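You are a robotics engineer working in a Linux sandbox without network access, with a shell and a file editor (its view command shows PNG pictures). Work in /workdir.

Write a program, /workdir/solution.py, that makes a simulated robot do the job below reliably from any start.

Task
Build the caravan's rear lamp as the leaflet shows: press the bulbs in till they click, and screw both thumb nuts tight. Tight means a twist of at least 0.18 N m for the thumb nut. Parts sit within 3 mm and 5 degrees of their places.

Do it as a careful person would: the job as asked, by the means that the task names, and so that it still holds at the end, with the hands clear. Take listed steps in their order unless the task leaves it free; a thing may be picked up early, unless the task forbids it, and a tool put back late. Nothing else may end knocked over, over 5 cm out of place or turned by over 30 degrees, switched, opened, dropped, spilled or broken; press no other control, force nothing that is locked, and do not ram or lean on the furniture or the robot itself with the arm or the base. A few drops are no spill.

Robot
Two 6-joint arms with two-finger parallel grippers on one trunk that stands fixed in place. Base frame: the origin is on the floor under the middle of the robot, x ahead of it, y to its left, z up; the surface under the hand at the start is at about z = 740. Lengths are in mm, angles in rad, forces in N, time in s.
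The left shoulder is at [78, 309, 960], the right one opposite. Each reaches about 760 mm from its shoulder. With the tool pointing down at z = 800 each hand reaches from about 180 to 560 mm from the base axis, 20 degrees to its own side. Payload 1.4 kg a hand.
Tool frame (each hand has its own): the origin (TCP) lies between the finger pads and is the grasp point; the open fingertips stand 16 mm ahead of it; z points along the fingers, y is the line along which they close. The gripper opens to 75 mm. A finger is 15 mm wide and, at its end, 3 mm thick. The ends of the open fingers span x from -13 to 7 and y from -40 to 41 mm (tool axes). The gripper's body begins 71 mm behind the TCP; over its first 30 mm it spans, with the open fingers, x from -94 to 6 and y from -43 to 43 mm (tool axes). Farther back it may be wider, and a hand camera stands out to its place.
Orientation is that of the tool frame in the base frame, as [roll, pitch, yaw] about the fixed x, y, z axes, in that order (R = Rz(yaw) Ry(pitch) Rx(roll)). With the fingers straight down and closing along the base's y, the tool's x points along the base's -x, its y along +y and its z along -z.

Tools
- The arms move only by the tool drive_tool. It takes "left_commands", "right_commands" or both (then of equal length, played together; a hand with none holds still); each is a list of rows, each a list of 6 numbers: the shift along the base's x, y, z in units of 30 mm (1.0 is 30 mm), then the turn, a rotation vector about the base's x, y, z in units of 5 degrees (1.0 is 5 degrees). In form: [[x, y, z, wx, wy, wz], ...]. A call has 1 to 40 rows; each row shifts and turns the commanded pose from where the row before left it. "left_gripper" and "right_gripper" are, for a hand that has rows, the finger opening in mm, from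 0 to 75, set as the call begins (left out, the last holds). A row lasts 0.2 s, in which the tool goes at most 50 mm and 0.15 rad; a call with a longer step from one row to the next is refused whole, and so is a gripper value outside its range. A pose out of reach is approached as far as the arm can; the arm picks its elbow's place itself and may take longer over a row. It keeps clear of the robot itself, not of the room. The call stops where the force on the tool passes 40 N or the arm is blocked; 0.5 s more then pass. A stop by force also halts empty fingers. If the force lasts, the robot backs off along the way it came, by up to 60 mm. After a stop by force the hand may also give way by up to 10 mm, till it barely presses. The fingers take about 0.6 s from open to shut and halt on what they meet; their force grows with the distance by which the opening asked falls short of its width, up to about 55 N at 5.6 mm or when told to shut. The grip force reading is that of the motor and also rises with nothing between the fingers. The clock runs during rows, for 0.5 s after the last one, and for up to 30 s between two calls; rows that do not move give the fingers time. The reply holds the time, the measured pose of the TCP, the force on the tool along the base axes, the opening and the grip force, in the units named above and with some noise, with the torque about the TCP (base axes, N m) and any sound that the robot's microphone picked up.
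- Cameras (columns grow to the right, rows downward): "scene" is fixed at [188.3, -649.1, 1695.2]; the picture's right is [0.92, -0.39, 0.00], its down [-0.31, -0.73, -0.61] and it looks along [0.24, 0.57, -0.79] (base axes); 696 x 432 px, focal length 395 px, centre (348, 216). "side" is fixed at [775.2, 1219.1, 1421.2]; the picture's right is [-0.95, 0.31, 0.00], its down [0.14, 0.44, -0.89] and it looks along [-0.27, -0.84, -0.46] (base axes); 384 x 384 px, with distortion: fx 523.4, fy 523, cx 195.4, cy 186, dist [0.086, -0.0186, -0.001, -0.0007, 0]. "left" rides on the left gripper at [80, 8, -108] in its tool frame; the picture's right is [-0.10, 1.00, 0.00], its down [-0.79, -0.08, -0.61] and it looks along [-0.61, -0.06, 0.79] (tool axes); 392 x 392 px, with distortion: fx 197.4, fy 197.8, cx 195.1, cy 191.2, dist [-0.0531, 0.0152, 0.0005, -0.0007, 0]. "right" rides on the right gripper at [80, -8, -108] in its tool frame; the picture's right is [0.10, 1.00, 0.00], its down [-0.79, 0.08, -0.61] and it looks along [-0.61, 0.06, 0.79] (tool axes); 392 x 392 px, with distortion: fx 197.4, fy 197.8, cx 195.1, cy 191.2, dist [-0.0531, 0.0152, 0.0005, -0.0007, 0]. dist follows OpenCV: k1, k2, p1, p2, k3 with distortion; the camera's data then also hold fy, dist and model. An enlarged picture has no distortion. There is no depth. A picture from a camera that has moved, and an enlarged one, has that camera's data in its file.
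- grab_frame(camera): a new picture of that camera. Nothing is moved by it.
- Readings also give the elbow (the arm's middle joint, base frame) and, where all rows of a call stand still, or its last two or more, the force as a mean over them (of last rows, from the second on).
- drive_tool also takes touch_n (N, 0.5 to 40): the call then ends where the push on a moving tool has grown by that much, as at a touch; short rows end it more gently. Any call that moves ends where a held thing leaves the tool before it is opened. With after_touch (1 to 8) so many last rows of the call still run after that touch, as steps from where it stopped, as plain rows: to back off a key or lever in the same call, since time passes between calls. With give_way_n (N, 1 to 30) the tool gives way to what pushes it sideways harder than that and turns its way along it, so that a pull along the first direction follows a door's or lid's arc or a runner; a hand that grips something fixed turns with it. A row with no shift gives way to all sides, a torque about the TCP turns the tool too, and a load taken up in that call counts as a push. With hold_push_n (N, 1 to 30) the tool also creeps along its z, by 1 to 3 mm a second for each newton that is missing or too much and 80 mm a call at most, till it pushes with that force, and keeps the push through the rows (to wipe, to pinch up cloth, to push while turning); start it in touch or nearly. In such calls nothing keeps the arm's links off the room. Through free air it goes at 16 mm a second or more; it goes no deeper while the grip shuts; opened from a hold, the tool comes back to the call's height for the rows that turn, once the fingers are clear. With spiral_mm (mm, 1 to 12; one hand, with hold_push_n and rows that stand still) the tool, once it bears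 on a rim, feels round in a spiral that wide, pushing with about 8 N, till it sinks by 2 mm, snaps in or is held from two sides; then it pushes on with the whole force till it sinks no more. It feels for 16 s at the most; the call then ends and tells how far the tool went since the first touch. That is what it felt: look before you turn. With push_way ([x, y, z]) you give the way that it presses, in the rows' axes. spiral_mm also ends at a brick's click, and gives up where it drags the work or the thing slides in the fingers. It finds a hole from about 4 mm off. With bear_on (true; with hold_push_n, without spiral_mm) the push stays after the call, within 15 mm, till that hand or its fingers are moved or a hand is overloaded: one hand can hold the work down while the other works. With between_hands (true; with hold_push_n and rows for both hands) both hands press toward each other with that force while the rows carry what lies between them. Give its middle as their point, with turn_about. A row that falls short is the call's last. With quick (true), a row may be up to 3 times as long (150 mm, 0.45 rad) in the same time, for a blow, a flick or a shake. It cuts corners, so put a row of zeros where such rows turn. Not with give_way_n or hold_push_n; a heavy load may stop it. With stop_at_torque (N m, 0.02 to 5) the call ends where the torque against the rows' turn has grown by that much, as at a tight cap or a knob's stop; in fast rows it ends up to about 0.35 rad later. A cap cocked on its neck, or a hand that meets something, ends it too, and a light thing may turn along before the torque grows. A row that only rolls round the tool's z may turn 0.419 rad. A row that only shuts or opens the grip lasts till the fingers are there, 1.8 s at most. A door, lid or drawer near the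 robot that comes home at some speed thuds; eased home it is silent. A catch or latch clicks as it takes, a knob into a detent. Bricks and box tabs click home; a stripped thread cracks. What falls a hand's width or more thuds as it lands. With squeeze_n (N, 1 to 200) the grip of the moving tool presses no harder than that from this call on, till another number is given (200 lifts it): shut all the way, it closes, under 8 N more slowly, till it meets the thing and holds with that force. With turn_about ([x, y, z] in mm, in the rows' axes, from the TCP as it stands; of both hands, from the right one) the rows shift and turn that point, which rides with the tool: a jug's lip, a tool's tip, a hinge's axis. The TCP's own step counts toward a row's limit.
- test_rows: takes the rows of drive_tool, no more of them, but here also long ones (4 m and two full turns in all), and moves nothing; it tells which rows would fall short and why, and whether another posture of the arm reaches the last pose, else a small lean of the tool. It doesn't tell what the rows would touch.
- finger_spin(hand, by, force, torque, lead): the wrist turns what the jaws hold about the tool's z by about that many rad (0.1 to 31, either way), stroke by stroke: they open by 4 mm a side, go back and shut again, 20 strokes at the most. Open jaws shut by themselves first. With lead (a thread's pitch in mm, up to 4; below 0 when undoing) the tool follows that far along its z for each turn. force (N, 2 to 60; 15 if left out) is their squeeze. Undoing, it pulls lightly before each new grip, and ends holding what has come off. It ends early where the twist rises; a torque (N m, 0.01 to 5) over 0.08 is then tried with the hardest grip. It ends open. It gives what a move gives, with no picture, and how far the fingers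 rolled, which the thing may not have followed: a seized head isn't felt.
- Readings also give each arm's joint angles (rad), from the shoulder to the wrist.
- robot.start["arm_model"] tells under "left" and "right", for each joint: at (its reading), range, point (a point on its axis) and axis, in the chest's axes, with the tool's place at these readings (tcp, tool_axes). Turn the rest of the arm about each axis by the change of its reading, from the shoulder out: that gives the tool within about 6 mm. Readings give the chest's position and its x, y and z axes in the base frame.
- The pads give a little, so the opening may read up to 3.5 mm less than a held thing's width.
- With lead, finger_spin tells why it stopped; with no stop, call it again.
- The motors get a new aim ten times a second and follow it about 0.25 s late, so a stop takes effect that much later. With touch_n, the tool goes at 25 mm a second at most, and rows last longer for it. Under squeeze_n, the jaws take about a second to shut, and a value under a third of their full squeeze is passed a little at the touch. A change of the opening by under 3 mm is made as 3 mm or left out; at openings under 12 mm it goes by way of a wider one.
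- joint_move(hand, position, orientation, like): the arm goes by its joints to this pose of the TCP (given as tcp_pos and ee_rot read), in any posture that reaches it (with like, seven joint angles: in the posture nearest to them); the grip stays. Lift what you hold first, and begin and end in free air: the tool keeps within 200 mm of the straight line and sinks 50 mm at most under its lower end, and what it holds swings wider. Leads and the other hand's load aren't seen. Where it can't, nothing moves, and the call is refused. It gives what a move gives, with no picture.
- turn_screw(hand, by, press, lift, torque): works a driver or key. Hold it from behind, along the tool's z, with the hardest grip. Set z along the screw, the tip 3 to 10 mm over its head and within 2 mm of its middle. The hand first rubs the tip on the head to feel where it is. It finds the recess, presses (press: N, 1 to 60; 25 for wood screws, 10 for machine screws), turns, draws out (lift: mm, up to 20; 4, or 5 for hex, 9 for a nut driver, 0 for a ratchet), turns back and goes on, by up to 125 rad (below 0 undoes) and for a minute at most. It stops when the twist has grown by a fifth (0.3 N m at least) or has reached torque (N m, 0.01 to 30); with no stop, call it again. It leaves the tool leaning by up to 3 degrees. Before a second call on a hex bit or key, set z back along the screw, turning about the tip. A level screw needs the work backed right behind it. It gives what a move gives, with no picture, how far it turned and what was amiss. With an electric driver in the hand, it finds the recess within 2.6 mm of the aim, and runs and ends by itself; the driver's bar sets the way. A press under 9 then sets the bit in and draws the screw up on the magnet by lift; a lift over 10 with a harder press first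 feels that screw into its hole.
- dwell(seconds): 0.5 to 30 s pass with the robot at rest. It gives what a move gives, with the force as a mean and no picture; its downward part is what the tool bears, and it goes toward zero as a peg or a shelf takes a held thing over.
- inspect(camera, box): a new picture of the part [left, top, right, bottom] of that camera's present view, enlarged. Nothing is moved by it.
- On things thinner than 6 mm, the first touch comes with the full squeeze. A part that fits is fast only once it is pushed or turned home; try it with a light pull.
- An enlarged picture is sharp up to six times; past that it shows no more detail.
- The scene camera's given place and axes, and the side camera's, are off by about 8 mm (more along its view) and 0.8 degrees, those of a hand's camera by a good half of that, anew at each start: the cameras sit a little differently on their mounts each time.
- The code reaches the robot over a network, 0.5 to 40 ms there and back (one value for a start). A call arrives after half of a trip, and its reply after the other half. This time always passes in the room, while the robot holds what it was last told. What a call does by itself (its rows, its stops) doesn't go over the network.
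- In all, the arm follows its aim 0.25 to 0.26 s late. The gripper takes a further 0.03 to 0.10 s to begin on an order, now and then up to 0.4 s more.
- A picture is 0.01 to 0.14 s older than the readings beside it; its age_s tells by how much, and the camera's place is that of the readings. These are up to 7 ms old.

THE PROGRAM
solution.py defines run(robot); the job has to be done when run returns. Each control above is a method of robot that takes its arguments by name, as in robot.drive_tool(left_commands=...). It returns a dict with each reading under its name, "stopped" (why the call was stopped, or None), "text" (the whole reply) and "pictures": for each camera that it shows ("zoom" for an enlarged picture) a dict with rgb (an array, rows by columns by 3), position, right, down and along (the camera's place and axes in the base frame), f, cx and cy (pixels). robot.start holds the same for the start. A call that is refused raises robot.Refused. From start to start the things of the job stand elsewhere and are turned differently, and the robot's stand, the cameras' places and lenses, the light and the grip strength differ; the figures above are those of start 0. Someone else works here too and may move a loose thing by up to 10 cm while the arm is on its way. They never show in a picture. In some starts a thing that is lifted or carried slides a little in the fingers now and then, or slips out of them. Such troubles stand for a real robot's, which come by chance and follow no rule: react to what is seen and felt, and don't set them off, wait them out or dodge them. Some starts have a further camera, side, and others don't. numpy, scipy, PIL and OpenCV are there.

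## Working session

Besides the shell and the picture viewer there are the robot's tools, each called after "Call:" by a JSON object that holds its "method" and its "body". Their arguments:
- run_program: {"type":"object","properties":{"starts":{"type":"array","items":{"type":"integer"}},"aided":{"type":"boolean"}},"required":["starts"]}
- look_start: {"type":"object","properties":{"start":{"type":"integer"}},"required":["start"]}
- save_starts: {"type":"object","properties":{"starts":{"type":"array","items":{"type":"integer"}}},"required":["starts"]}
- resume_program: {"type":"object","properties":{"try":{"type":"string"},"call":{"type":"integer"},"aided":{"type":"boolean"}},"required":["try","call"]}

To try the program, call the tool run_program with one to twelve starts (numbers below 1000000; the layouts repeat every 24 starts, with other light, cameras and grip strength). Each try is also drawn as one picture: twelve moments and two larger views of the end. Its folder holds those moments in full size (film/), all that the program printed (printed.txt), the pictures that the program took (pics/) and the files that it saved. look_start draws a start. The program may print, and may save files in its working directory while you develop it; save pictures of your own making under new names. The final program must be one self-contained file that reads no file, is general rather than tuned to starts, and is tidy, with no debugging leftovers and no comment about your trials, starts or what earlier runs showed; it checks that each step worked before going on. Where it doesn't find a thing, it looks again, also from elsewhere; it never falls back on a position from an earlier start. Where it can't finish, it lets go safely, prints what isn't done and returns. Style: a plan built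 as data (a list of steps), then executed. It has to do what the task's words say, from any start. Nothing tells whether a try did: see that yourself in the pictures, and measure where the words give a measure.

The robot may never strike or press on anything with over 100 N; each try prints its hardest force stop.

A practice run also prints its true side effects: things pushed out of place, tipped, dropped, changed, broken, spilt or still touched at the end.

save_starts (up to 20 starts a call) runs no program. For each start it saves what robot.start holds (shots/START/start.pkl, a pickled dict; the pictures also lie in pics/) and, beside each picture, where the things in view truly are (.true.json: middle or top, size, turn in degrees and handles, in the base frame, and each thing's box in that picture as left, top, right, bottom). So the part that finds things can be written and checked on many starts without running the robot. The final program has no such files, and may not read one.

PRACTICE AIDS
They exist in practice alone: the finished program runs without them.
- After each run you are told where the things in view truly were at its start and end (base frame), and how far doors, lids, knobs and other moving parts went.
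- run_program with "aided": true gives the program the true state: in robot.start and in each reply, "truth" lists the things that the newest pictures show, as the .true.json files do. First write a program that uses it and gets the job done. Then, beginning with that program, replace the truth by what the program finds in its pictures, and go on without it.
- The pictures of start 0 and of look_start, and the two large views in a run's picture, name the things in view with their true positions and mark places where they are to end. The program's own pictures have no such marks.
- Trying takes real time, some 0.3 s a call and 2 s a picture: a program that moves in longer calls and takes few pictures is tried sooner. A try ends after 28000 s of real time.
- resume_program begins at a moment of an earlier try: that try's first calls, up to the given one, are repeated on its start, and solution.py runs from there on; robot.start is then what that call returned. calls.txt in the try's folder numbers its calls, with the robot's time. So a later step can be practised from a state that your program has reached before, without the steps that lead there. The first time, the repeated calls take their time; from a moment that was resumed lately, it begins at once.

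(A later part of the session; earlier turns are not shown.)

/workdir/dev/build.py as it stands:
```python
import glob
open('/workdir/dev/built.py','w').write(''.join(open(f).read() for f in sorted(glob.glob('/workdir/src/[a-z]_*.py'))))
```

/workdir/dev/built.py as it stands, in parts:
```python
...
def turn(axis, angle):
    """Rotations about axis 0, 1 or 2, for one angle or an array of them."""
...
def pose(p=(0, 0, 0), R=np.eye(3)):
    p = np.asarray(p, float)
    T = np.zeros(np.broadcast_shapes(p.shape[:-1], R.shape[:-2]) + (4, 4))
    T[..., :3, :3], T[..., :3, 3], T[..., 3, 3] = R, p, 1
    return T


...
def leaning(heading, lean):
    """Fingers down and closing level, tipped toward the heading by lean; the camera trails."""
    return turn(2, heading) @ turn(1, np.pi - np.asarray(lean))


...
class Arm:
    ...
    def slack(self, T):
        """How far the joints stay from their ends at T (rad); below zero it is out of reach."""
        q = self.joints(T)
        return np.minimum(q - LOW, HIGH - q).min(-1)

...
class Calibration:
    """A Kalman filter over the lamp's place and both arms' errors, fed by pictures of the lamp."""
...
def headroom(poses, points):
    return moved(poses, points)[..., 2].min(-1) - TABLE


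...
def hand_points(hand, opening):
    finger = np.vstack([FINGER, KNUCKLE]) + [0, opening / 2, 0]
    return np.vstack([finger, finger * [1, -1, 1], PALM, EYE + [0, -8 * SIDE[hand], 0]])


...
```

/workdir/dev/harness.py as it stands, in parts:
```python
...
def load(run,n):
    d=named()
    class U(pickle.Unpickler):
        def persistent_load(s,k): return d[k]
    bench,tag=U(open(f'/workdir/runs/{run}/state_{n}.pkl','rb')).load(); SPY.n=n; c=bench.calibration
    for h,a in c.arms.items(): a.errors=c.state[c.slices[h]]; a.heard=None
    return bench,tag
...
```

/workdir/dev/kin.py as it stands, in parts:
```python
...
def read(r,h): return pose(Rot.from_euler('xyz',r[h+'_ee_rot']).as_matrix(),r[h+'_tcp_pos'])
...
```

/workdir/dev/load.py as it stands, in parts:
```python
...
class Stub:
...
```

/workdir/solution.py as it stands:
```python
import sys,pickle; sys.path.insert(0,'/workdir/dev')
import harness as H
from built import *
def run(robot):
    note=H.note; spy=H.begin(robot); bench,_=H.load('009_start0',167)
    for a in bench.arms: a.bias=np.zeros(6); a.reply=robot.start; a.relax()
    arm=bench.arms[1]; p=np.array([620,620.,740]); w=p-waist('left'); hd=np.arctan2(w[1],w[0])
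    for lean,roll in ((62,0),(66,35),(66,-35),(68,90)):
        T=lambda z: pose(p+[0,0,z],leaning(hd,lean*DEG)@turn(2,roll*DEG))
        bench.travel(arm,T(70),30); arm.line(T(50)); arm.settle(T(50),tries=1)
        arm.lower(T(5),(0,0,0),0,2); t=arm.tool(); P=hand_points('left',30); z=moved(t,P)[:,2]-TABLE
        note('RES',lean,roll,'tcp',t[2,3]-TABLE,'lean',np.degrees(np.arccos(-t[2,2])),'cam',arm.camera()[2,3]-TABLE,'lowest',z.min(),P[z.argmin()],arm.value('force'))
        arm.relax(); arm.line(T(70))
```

Call:
{"method": "resume_program", "body": {"try": "009_start0", "call": 167}}

```text
start 0: the program ran to its end; ended at 276 s after 26 calls; force stops 0; side effects: none; picture: runs/025_start0/film.png
truly, at the start (base frame, mm): lamp reflector middle [647.0, 442.0, 751.0], turned -9.0 degrees; orange lens middle [373.0, -143.0, 769.0], turned -35.0 degrees; lamp reflector middle [538.0, 494.0, 751.0], turned -49.0 degrees; red lens middle [347.0, 253.0, 769.0], turned 174.0 degrees; lamp reflector middle [433.0, -240.0, 751.0], turned 173.0 degrees; white lens middle [459.0, 268.0, 769.0], turned 157.0 degrees; lamp reflector middle [569.0, -275.0, 751.0], turned -87.0 degrees; red lens middle [660.0, -311.0, 769.0], turned -58.0 degrees; lens frame middle [669.0, -37.0, 746.0], turned -94.0 degrees; light bulb middle [655.0, -399.0, 751.0], turned -30.0 degrees; light bulb middle [547.0, -526.0, 751.0], turned -63.0 degrees; light bulb middle [492.0, -278.0, 751.0], turned -134.0 degrees; light bulb middle [379.0, -306.0, 751.0], turned -179.0 degrees; thumb nut middle [581.0, 305.0, 748.0], turned -55.0 degrees; thumb nut middle [687.0, 302.0, 748.0], turned 67.0 degrees; bulb holder middle [540.0, -405.0, 748.0], turned -90.0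 degrees
truly, at the end (base frame, mm): lamp reflector middle [647.0, 442.0, 751.0], turned -9.0 degrees; orange lens middle [373.0, -143.0, 769.0], turned -35.0 degrees; lamp reflector middle [563.0, 500.0, 751.0], turned -63.0 degrees; red lens middle [347.0, 253.0, 769.0], turned 174.0 degrees; lamp reflector middle [433.0, -240.0, 751.0], turned 173.0 degrees; white lens middle [459.0, 268.0, 769.0], turned 157.0 degrees; lamp reflector middle [569.0, -275.0, 751.0], turned -87.0 degrees; red lens middle [660.0, -311.0, 769.0], turned -58.0 degrees; lens frame middle [669.0, -37.0, 746.0], turned -94.0 degrees; light bulb middle [655.0, -399.0, 751.0], turned -30.0 degrees; light bulb middle [547.0, -526.0, 751.0], turned -63.0 degrees; light bulb middle [492.0, -278.0, 751.0], turned -134.0 degrees; light bulb middle [379.0, -306.0, 751.0], turned -179.0 degrees; thumb nut middle [581.0, 305.0, 748.0], turned -55.0 degrees; thumb nut middle [687.0, 302.0, 748.0], turned 67.0 degrees; bulb holder middle [540.0, -405.0, 748.0], turned -90.0 degrees
```

```bash
cd /workdir && tools/lg 025_start0 'RES|STOP'
```

```text
#173 234s RES 62 0 tcp 31.67 lean 62.04 cam 10.98 lowest -5.95 [ 93.  21. -95.] [-7.9, -4.6, 13.3]
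#179 246s RES 66 35 tcp 24.20 lean 66.93 cam 14.70 lowest -8.50 [ 93.  -5. -95.] [-5.1, -4.5, 12.1]
#185 259s RES 66 -35 tcp 62.06 lean 73.19 cam 26.49 lowest 7.96 [ 93.  21. -95.] [-7.1, -2.9, 16.9]
#191 274s RES 68 90 tcp 39.32 lean 74.56 cam 78.13 lowest 16.68 [  6. -43. -71.] [-1.9, 0.8, 6.2]
```

```bash
cd /workdir && cat > /tmp/f2.py <<'EOF'
exec(open('/workdir/dev/load.py').read())
arm=Calibration(Stub(0)).arms['right']
for op in (33,40):
  P=hand_points('right',op); tips=P[:,2]>-30
  for roll in (0,10,20,30,40,50,60,90):
    best=(0,)
    for lean,x,depth,hd in itertools.product(range(40,76,2),(-3,2,7),(10,13),(-10,0,10)):
        G=pose([0,0,TABLE+12.5],leaning(hd*DEG,lean*DEG)@turn(2,roll*DEG))@pose([x,0,-depth])
        if headroom(G[None],P[tips])[0]<0.5 or headroom(G[None],P[~tips])[0]<0: continue
        r=np.arange(640,780,2.); T=pose(np.c_[60+r,0*r-300,0*r])@G
        ok=r[arm.slack(T)>0.02]
        if len(ok) and ok.max()>best[0]: best=(ok.max(),lean,x,depth,hd)
    print(op,roll,best)
EOF
python /tmp/f2.py
```

```text
33 0 (np.float64(710.0), 52, 7, 13, 0)
33 10 (np.float64(710.0), 54, -3, 13, -10)
33 20 (np.float64(712.0), 54, -3, 13, -10)
33 30 (np.float64(716.0), 54, -3, 13, -10)
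33 40 (np.float64(724.0), 56, -3, 13, -10)
33 50 (np.float64(692.0), 44, -3, 13, -10)
33 60 (0,)
33 90 (0,)
40 0 (np.float64(710.0), 52, 7, 13, 0)
40 10 (np.float64(710.0), 54, -3, 13, -10)
40 20 (np.float64(712.0), 54, -3, 13, -10)
40 30 (np.float64(716.0), 54, -3, 13, -10)
40 40 (np.float64(680.0), 42, -3, 13, -10)
40 50 (0,)
40 60 (0,)
40 90 (0,)
```

```bash
cd /workdir; wc -l src/*.py; ls runs | tail -30; cat dev/mk.py; cat dev/harness.py
```

```text
  127 src/a_geometry.py
  224 src/b_vision.py
   26 src/c_shapes.py
  276 src/d_arm.py
   62 src/e_room.py
   58 src/f_kit.py
  143 src/g_finding.py
  115 src/h_grasps.py
  173 src/i_bench.py
  209 src/j_hands.py
   77 src/k_job.py
 1490 total
007_start10
007_start11
007_start2
007_start3
007_start4
007_start5
007_start6
007_start7
007_start8
007_start9
008_start0
008_start1
009_start0
010_start0
011_start0
011_start1
012_start0
013_start0
014_start0
015_start0
016_start0
017_start0
018_start0
019_start0
020_start0
021_start0
022_start0
023_start0
024_start0
025_start0
# usage: mk.py            -> whole run ;  mk.py RUN N [first step] [last step] -> resume from a checkpoint
import sys,shutil,time,subprocess
subprocess.run(['python','/workdir/dev/build.py']); a=sys.argv[1:]
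s="import sys; sys.path.insert(0,'/workdir/dev')\nimport harness as H\nfrom built import *\ndef run(robot):\n    spy=H.begin(robot)\n"
if a: s+=f"    bench,k=H.load('{a[0]}',{a[1]}); k={a[2] if len(a)>2 else 'k'}; last={a[3] if len(a)>3 else 99}\n    if k<0: bench.survey(); k=0\n"
else: s+="    bench=Bench(spy); bench.calibrate(); H.save(bench,-1); bench.survey(); H.save(bench,0); k=0; last=99\n"
s+="    try: work(bench,PLAN[k:last])\n    except Trouble as t: print('GAVE UP',t)\n"
open('/workdir/solution.py','w').write(s)
import sys,os,pickle,time,numpy as np,cv2
sys.path.insert(0,'/workdir/dev'); cv2.setNumThreads(1)
import built as B
from PIL import Image
np.set_printoptions(precision=1,suppress=True,linewidth=200)
class Spy:
    def __init__(s,robot): s.r=robot; s.start=robot.start; s.Refused=robot.Refused; s.n=0; s.t=0; s.f=open('calls.log','w')
    def __getattr__(s,name):
        fn=getattr(s.r,name)
        def call(**k):
            r=fn(**k); s.n+=1; s.t=r.get('time_s',s.t)
            if name!='inspect':
                s.f.write(f"#{s.n} {name} { {a:(len(b) if 'commands' in a else b) for a,b in k.items()} }\n"+'\n'.join(l for l in r['text'].split('\n') if not l.startswith(('left_','right_','chest','time_s')))+'\n'); s.f.flush()
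                if r.get('stopped'): note('STOPPED',r['stopped'])
            return r
        return call
SPY=None; LOG=open('log.txt','w')
def note(*a,show=None,keep=None):
    if a[0]=='CHECK': return save(a[1],a[2])
    if keep:
        arm,thing,bench=keep; C=B.inv(arm.camera())@thing.T; v=arm.close_up(B.moved(C,B.outside(thing.kind)),15)
        os.makedirs('o',exist_ok=True); pickle.dump(dict(v=v,C=C,kind=thing.kind.name,screens=bench.screens(arm,thing)),open(f'o/{SPY.n:04d}_left.pkl','wb'))
    fmt=lambda x: f'{x:.2f}' if isinstance(x,(float,np.floating)) else str(x)
    LOG.write(f'#{SPY.n} {SPY.t:.0f}s '+' '.join(map(fmt,a))+'\n'); LOG.flush()
    if show:
        views,shape,T,screens=show; v=views[0]; k=330/v.rgb.shape[1]; im=cv2.resize(v.rgb,None,fx=k,fy=k,interpolation=cv2.INTER_CUBIC)
        for s,X,n in v.edges(shape,T,list(screens),3/k):
            for p in v.pixels(X): im[int(p[1]*k),int(p[0]*k)]=(0,255,0)
        os.makedirs('o',exist_ok=True); Image.fromarray(im).save(f'o/{SPY.n:04d}_{a[0]}.png')
B.note=note
def named():
    d={k:v for k,v in vars(B).items() if isinstance(v,B.Kind)}; d['STAND']=B.STAND; d['STAND.kind']=B.STAND.kind; d['spy']=SPY; d['UNSEEN']=B.UNSEEN; return d
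def save(bench,tag):
    ids={id(v):k for k,v in named().items()}
    class P(pickle.Pickler):
        def persistent_id(s,o): return ids.get(id(o))
    for a in bench.arms: a.frame.cues={}; a.reply={k:v for k,v in a.reply.items() if k!='pictures'}
    P(open(f'state_{SPY.n}.pkl','wb')).dump((bench,tag)); note('CHECKPOINT',tag if isinstance(tag,(str,int,float)) else tag[0])
def load(run,n):
    d=named()
    class U(pickle.Unpickler):
        def persistent_load(s,k): return d[k]
    bench,tag=U(open(f'/workdir/runs/{run}/state_{n}.pkl','rb')).load(); SPY.n=n; c=bench.calibration
    for h,a in c.arms.items(): a.errors=c.state[c.slices[h]]; a.heard=None
    return bench,tag
def begin(robot):
    global SPY; SPY=Spy(robot); return SPY
```

```bash
cd /workdir; cat src/a_geometry.py src/d_arm.py
```

```text
import functools
import itertools
from dataclasses import dataclass, field

import cv2
import numpy as np
from numpy.linalg import inv, norm
from scipy.spatial import ConvexHull

# ---------------------------------------------------------------- geometry

TABLE = 740.0
DEG = np.pi / 180
UP = np.array([0.0, 0.0, 1.0])
RANDOM = np.random.default_rng(1)


class Trouble(Exception):
    """A step did not work; the message says what was seen or felt."""


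def turn(axis, angle):
    """Rotations about axis 0, 1 or 2, for one angle or an array of them."""
    c, s = np.cos(angle), np.sin(angle)
    i, j = (axis + 1) % 3, (axis + 2) % 3
    R = np.zeros(np.shape(angle) + (3, 3))
    R[..., axis, axis] = 1
    R[..., i, i], R[..., j, j], R[..., j, i], R[..., i, j] = c, c, s, -s
    return R


def pose(p=(0, 0, 0), R=np.eye(3)):
    p = np.asarray(p, float)
    T = np.zeros(np.broadcast_shapes(p.shape[:-1], R.shape[:-2]) + (4, 4))
    T[..., :3, :3], T[..., :3, 3], T[..., 3, 3] = R, p, 1
    return T


def exp(x):
    """The pose of a six-vector: rotation vector, then shift."""
    return pose(x[3:], cv2.Rodrigues(np.array(x[:3], float))[0])


def log(T):
    R = T[:3, :3]
    v = np.array([R[2, 1] - R[1, 2], R[0, 2] - R[2, 0], R[1, 0] - R[0, 1]]) / 2
    angle = np.arctan2(norm(v), (np.trace(R) - 1) / 2)
    return np.r_[v / np.sinc(angle / np.pi), T[:3, 3]]


def moved(T, X):
    """Points X as placed by the pose T, or by each of several poses."""
    X = np.asarray(X, float)
    if X.ndim == 1:
        return T[..., :3, :3] @ X + T[..., :3, 3]
    return X @ np.swapaxes(T[..., :3, :3], -1, -2) + T[..., None, :3, 3]


def raised(T, dz):
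    return pose([0, 0, dz]) @ T


def on_table(x, y, yaw=0.0):
    return pose([x, y, TABLE], turn(2, yaw))


def yaw_of(T):
    return np.arctan2(T[1, 0], T[0, 0])


def leaning(heading, lean):
    """Fingers down and closing level, tipped toward the heading by lean; the camera trails."""
    return turn(2, heading) @ turn(1, np.pi - np.asarray(lean))


def between(A, B, share):
    """The pose that share of the way from A to B, on a straight line."""
    return A @ exp(log(inv(A) @ B) * share)


def slopes(f, x, step=1e-4):
    y = f(x)
    return np.array([(f(x + step * e) - y) / step for e in np.eye(len(x))]).T


# Joints are counted alike for both arms: waist, shoulder, elbow, pitch, side, roll.
SIDE = {"right": 1, "left": -1}
HUB, UPPER, FORE, WRIST, CRANK = 20.0, 264.0, 252.25, 74.0, 0.2402
TCP = np.array([44.0, 0.0, 166.3])
LOW = np.array([-2.4, -1.2, 0.40, -1.50, -1.45, -2.02])
HIGH = np.array([2.4, 1.95, 2.95, 1.50, 1.45, 2.02])


def waist(hand):
    return np.array([60.0, -300.0 * SIDE[hand], 960.0])


def forward(hand, q):
    q = np.moveaxis(np.asarray(q), -1, 0)
    angles = q[1], q[1] + q[2] - CRANK, q[1] + q[2] + q[3]
    r = HUB + sum(n * np.sin(a) for n, a in zip((UPPER, FORE, WRIST), angles))
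    z = sum(n * np.cos(a) for n, a in zip((UPPER, FORE, WRIST), angles))
    R = turn(2, q[0]) @ turn(1, angles[2]) @ turn(0, q[4]) @ turn(2, q[5])
    return pose(waist(hand) + np.stack([r * np.cos(q[0]), r * np.sin(q[0]), z], -1) + R @ TCP, R)


def inverse(hand, T):
    """Joint angles for tool poses; out of reach, the elbow comes out beyond straight."""
    W = T[..., :3, 3] - T[..., :3, :3] @ TCP - waist(hand)
    swing = np.arctan2(W[..., 1], W[..., 0])
    M = turn(2, -swing) @ T[..., :3, :3]
    pitch = np.arctan2(M[..., 0, 2], M[..., 2, 2]) % (2 * np.pi)
    r = np.hypot(W[..., 0], W[..., 1]) - HUB - WRIST * np.sin(pitch)
    z = W[..., 2] - WRIST * np.cos(pitch)
    bend = np.arccos(np.clip((r * r + z * z - UPPER ** 2 - FORE ** 2) / (2 * UPPER * FORE), -1, 1))
    shoulder = np.arctan2(r, z) - np.arctan2(FORE * np.sin(bend), UPPER + FORE * np.cos(bend))
    return np.stack([swing, shoulder, bend + CRANK, pitch - shoulder - bend - CRANK,
                     -np.arcsin(M[..., 1, 2]), np.arctan2(M[..., 1, 0], M[..., 1, 1])], -1)


def jacobian(hand, q):
    """Turn (base axes) and shift of the TCP for each joint's motion."""
    T = forward(hand, q)
    J = slopes(lambda a: log(inv(T) @ forward(hand, a)), q)
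    return np.vstack([T[:3, :3] @ J[:3], T[:3, :3] @ J[3:]])


# ---------------------------------------------------------------- the arms

STICK = np.array([5, 15, -15, 12, 8, 8]) * 1e-3     # lag at which a joint breaks free (rad)
LAG = np.array([4, 12.5, 9, 6, 6.5, 6.5]) * 1e-3    # and by which it trails once it moves
STIFF = np.array([80, 80, 80, 15, 10, 10]) * 1e3    # N mm for each rad that a joint is held from its command
SHOULDER = np.eye(6)[1]
ENCODER = np.array([0.7, 0.6, 0.6, 1.2, 1.2, 0.8]) * 1e-3


def camera_of(picture):
    u, _, vt = np.linalg.svd(np.array([picture["right"], picture["down"], picture["along"]], float).T)
    return pose(picture["position"], u @ vt)


def reading_of(reply, hand):
    roll, pitch, yaw = reply[hand + "_ee_rot"]
    return pose(reply[hand + "_tcp_pos"], turn(2, yaw) @ turn(1, pitch) @ turn(0, roll))


def weight_torque(q):
    """Roughly what the arm's own weight puts on shoulder, elbow and pitch (N m)."""
    q = np.moveaxis(np.asarray(q), -1, 0)
    pitch = 1.7 * np.sin(q[1] + q[2] + q[3])
    elbow = pitch + 5.1 * np.sin(q[1] + q[2] - CRANK)
    return np.stack([elbow + 8.5 * np.sin(q[1]), elbow, pitch], -1)


class Arm:
    """One arm. Poses are true ones; Calibration finds its errors: zeros, camera, sag, play and footing."""

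    DOUBT = np.r_[np.array([1.5, 1, 1.2, 3, 2.5, 5]) * DEG, [0.45 * DEG] * 3, 4, 4, 7,
                  np.array([0.02, 0.04, 0.1, 0.04, 0.5, 0.8, 0.1]) * DEG, 3, 3, 2]
    USUAL = np.r_[np.zeros(12), np.array([0.05, 0.02, 0.33, 0.09]) * DEG, np.zeros(6)]

    def __init__(self, robot, hand, errors):
        self.robot, self.hand, self.errors = robot, hand, errors
        self.reply = robot.start
        self.command = reading_of(self.reply, hand)
        self.mount = inv(self.command) @ camera_of(robot.start["pictures"][hand])
        self.frame = View(robot.start["pictures"][hand])
        self.play, self.rested, self.bias = 0.0, None, np.zeros(6)
        self.heard = None
        self.load, self.hold = None, None      # the thing in the fingers, and its pose in the tool's frame

    def value(self, name):
        return self.reply[f"{self.hand}_{name}"]

    def motors(self):
        return inverse(self.hand, reading_of(self.reply, self.hand))

    def offsets(self, q, errors=None):
        e = self.errors if errors is None else errors
        sag = weight_torque(q) * e[12:15]
        return e[:6] + np.concatenate([np.full_like(sag[..., :1], -e[15] * self.play), sag, 0 * sag[..., :2]], -1)

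    def tool(self, q=None, errors=None):
        q = self.motors() if q is None else q
        return self.footing(errors) @ forward(self.hand, q + self.offsets(q, errors))

    def footing(self, errors=None):
        hub = pose(waist(self.hand))
        return hub @ exp((self.errors if errors is None else errors)[16:22]) @ inv(hub)

    def lens(self, errors=None):
        """The camera in the tool's frame."""
        return self.mount @ exp((self.errors if errors is None else errors)[6:12])

    def joints(self, T):
        """Motor angles that bring the tool to T."""
        q = inverse(self.hand, inv(self.footing()) @ T)
        return q - self.offsets(q - self.offsets(q))

    def slack(self, T):
        """How far the joints stay from their ends at T (rad); below zero it is out of reach."""
        q = self.joints(T)
        return np.minimum(q - LOW, HIGH - q).min(-1)

    def take(self, reply):
        before = self.motors()[0]
        self.reply, self.heard = reply, reply.get("heard") or self.heard
        self.play = np.clip(self.play + (self.motors()[0] - before) / 0.003, -1, 1)
        return reply

    def drive(self, angles, grip=None, may_stop=False, **options):
        """Lead the command through these motor angles, one set a row. Returns whether it was stopped."""
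        path = [self.command]
        for T in forward(self.hand, np.array(angles) + self.bias):
            A, way = path[-1], log(inv(path[-1]) @ T)
            n = int(max(norm(way[:3]) / 0.14, norm(way[3:]) / 48)) + 1
            path += [between(A, T, i / n) for i in range(1, n)] + [T]
        for first in range(1, len(path), 40):
            rows = []
            for T in path[first:first + 40]:
                twist = log(pose(R=T[:3, :3] @ self.command[:3, :3].T))[:3]
                rows.append([*((T[:3, 3] - self.command[:3, 3]) / 30).tolist(), *(twist / (5 * DEG)).tolist()])
                self.command = T
            call = {self.hand + "_commands": rows, **options}
            if grip is not None:
                call[self.hand + "_gripper"] = float(np.clip(grip, 0, 75))
            if self.take(self.robot.drive_tool(**call))["stopped"]:
                self.command = reading_of(self.reply, self.hand)
                if not may_stop or "left the tool" in self.reply["stopped"]:
                    raise Trouble(self.reply["stopped"])
                return True
        return False

    def commanded(self):
        return inverse(self.hand, self.command) - self.bias

    def sweep(self, waypoints, step=40.0, **options):
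        """Go through these motor angles, evenly in the joints."""
        path, a = [], self.commanded()
        for b in waypoints:
            fine = forward(self.hand, np.linspace(a, b, 21))
            pace = max(np.max(abs(log(inv(A) @ B)) / ([0.085] * 3 + [step * 0.7] * 3)) for A, B in zip(fine, fine[1:]))
            path += list(np.linspace(a, b, int(20 * pace) + 2)[1:])
            a = b
        return self.drive(path, **options)

    def straight(self, q, T, step):
        """Commands for a straight way from the motor angles q to T, each joint ahead by what it trails."""
        A, B = forward(self.hand, q), forward(self.hand, self.joints(T))
        way = log(inv(A) @ B)
        n = int(max(norm(way[:3]) / 0.1, norm(way[3:]) / step)) + 1
        q = inverse(self.hand, np.array([between(A, B, i / n) for i in range(n + 1)]))
        return q[1:] + LAG * np.tanh(np.diff(q, axis=0) * n / 0.005)

    def line(self, T, step=15.0, **options):
        return self.drive(self.straight(self.motors(), T, step), **options)

    def shake(self, q, which=np.ones(6), gain=0.0):
        """Swing these joints' commands about q ever less, so that they come to rest near it in spite of sticking."""
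        swing = np.array([1.5 * (1 - i / 8) * (-1) ** i for i in range(9)])
        self.drive(q + swing[:, None] * STICK * which)
        self.bias = np.clip(self.bias + gain * which * np.clip(q - self.motors(), -0.008, 0.008), -0.012, 0.012)

    def settle(self, T, within=1.0, tries=4, point=(0, 0, 0)):
        """In free air, bring a point of the tool this near to where T puts it."""
        for attempt in range(tries):
            self.shake(self.joints(T), gain=0.25)
            miss = norm((moved(self.tool(), point) - moved(T, point)) * [1, 1, 0.6])
            note("settle", attempt, (moved(self.tool(), point) - moved(T, point)))
            if miss < within:
                break

    def levers(self, q, point):
        """How a point of the tool moves with each joint."""
        return slopes(lambda a: moved(self.tool(a), point), q)

    def poise(self, T, point, height):
        """Come to rest this high over T, on the arc along which the shoulder alone would take the tool there."""
        q = self.joints(T)
        q += SHOULDER * height / self.levers(q, point)[2, 1]
        self.line(raised(self.tool(q), 2))
        self.shake(q, gain=0.25)

    def aim(self, target, point, within=0.45, tries=8):
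        """Trim the wrist till the shoulder alone, going down, would bring a point of the tool to the target."""
        for attempt in range(tries):
            q, way = self.motors(), target - moved(self.tool(), point)
            levers = self.levers(q, point)
            change = np.r_[0, 0, 0, np.linalg.solve(levers[:, [1, 3, 4]], way)[1:], 0]
            misses = abs(change) * norm(levers - np.outer(levers[:, 1], levers[2] / levers[2, 1]), axis=0)
            which = misses > 0.6 * within
            height = -way[2] + levers[2] @ change
            note("aim", attempt, misses[3:5], -way[2])
            if height < 2.5:
                self.drive([q + SHOULDER * ((5 - height) / levers[2, 1] - LAG)] * 2)
            elif norm(misses) < within:
                break
            else:
                self.shake(q + change * which, which, 0.25)

    def above(self, T, height):
        """T raised, and drawn in toward the arm as far as reach demands."""
        inward = (waist(self.hand) - T[:3, 3]) * [1, 1, 0]
        options = pose(np.outer(np.arange(0, 100, 4), inward / norm(inward)) + height * UP) @ T
        return options[np.minimum(self.slack(options), 0.08).argmax()]

    def grip(self, opening, **options):
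        return self.drive([self.commanded()] * 2, opening, **options)

    def rest(self):
        """Let the arm come to a stand, unless it has just done so."""
        if self.rested is not self.reply:
            self.drive([self.commanded()])
            self.rested = self.reply

    def bearing(self, T, force, point):
        """The command with which the tool, held up at T, bears straight down on a point of it with this force."""
        q = self.joints(T)
        return q - force * self.levers(q, point)[2] / STIFF

    def lower(self, T, point, first, force):
        """Bring the tool down to T, the first millimetres by the shoulder alone, and bear on it there."""
        q = self.motors()
        dropped = q - SHOULDER * first / self.levers(q, point)[2, 1]
        start = np.linspace(q, dropped, 3) + SHOULDER * LAG
        way = self.straight(dropped, T, 4)
        push = self.bearing(T, force, point) - self.joints(T)
        return self.drive([*start, *way, *(way[-1] + np.linspace(0.5, 1, 2)[:, None] * push)])

    def land(self, T, point, rim, force, attempt=0):
        """From the poised pose, pass an edge rim above T on target; later attempts try round about it.

        Returns how far the point of the tool stays from its place."""
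        target = moved(T, point) + rim * UP + 0.5 * np.sqrt(attempt) * turn(2, 2.4 * attempt)[0]
        self.aim(target, point)
        self.lower(T, point, (moved(self.tool(), point) - target)[2] + 2, force)
        return moved(self.tool(), point) - moved(T, point)

    def relax(self):
        """Command the pose that the tool has, so that it no longer pushes."""
        self.take(self.robot.joint_move(hand=self.hand, position=self.value("tcp_pos"), orientation=self.value("ee_rot"),
                                        like=self.value("joint angles")))
        self.command = reading_of(self.reply, self.hand)

    def camera(self):
        return self.tool() @ self.lens()

    def picture(self, box=None, finest=np.inf):
        box = [0, 0, *self.frame.size] if box is None else box
        reply = self.robot.inspect(camera=self.hand, box=[int(v) for v in box])
        return View(reply["pictures"]["zoom"], finest)

    def close_up(self, X, margin=15):
        """An enlarged picture round the points X, given in the camera's frame."""
        X = np.c_[X[:, :2], np.maximum(X[:, 2], 20)]
        p, size = self.frame.pixels(X), self.frame.size
        pad = margin * self.frame.f / X[:, 2].min()
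        low, high = np.clip(p.min(0) - pad, 0, size), np.clip(p.max(0) + pad, 0, size)
        side = int(np.clip((high - low).max(), 66, size.min()))
        corner = np.clip((low + high - side) // 2, 0, size - side)
        return self.picture([*corner, *(corner + side)], 3 * X[:, 2].mean())

    def screens(self):
        """The gripper as it stands before its own camera."""
        return placed(gripper(self.value("opening")), inv(self.lens()))


class Calibration:
    """A Kalman filter over the lamp's place and both arms' errors, fed by pictures of the lamp."""

    def __init__(self, robot):
        n = len(Arm.DOUBT)
        self.state = np.r_[0, 0, 0, Arm.USUAL, Arm.USUAL]
        self.cover = np.diag(np.r_[100, 100, 0.3, Arm.DOUBT, Arm.DOUBT] ** 2)
        self.slices = {hand: slice(3 + i * n, 3 + (i + 1) * n) for i, hand in enumerate(SIDE)}
        self.arms = {hand: Arm(robot, hand, self.state[part]) for hand, part in self.slices.items()}

    def lamp(self):
        return on_table(*self.state[:3])

    def expect(self, arm, state, q):
        errors = state[self.slices[arm.hand]]
        return inv(arm.tool(q, errors) @ arm.lens(errors)) @ on_table(*state[:3])

    def linear(self, arm, state):
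        """The lamp as expected in the arm's camera, its slopes by the state, and the readings' scatter."""
        q = arm.motors()
        T = self.expect(arm, state, q)
        H = slopes(lambda s: log(inv(T) @ self.expect(arm, s, q)), state)
        G = slopes(lambda a: log(inv(T) @ self.expect(arm, state, a)), q) * ENCODER
        return T, H, G @ G.T + spread(0.02, 0.02, 0.1, 0.1)

    def learn(self, arm, seen, info):
        """Take in the lamp's pose as seen by the arm's camera."""
        state = self.state.copy()
        for _ in range(3):
            T, H, scatter = self.linear(arm, state)
            gain = self.cover @ H.T @ inv(H @ self.cover @ H.T + scatter + inv(info + 1e-6 * np.eye(6)))
            state = self.state + gain @ (log(inv(T) @ seen) + H @ (state - self.state))
        self.state[:] = state
        self.cover = self.cover - gain @ H @ self.cover
```

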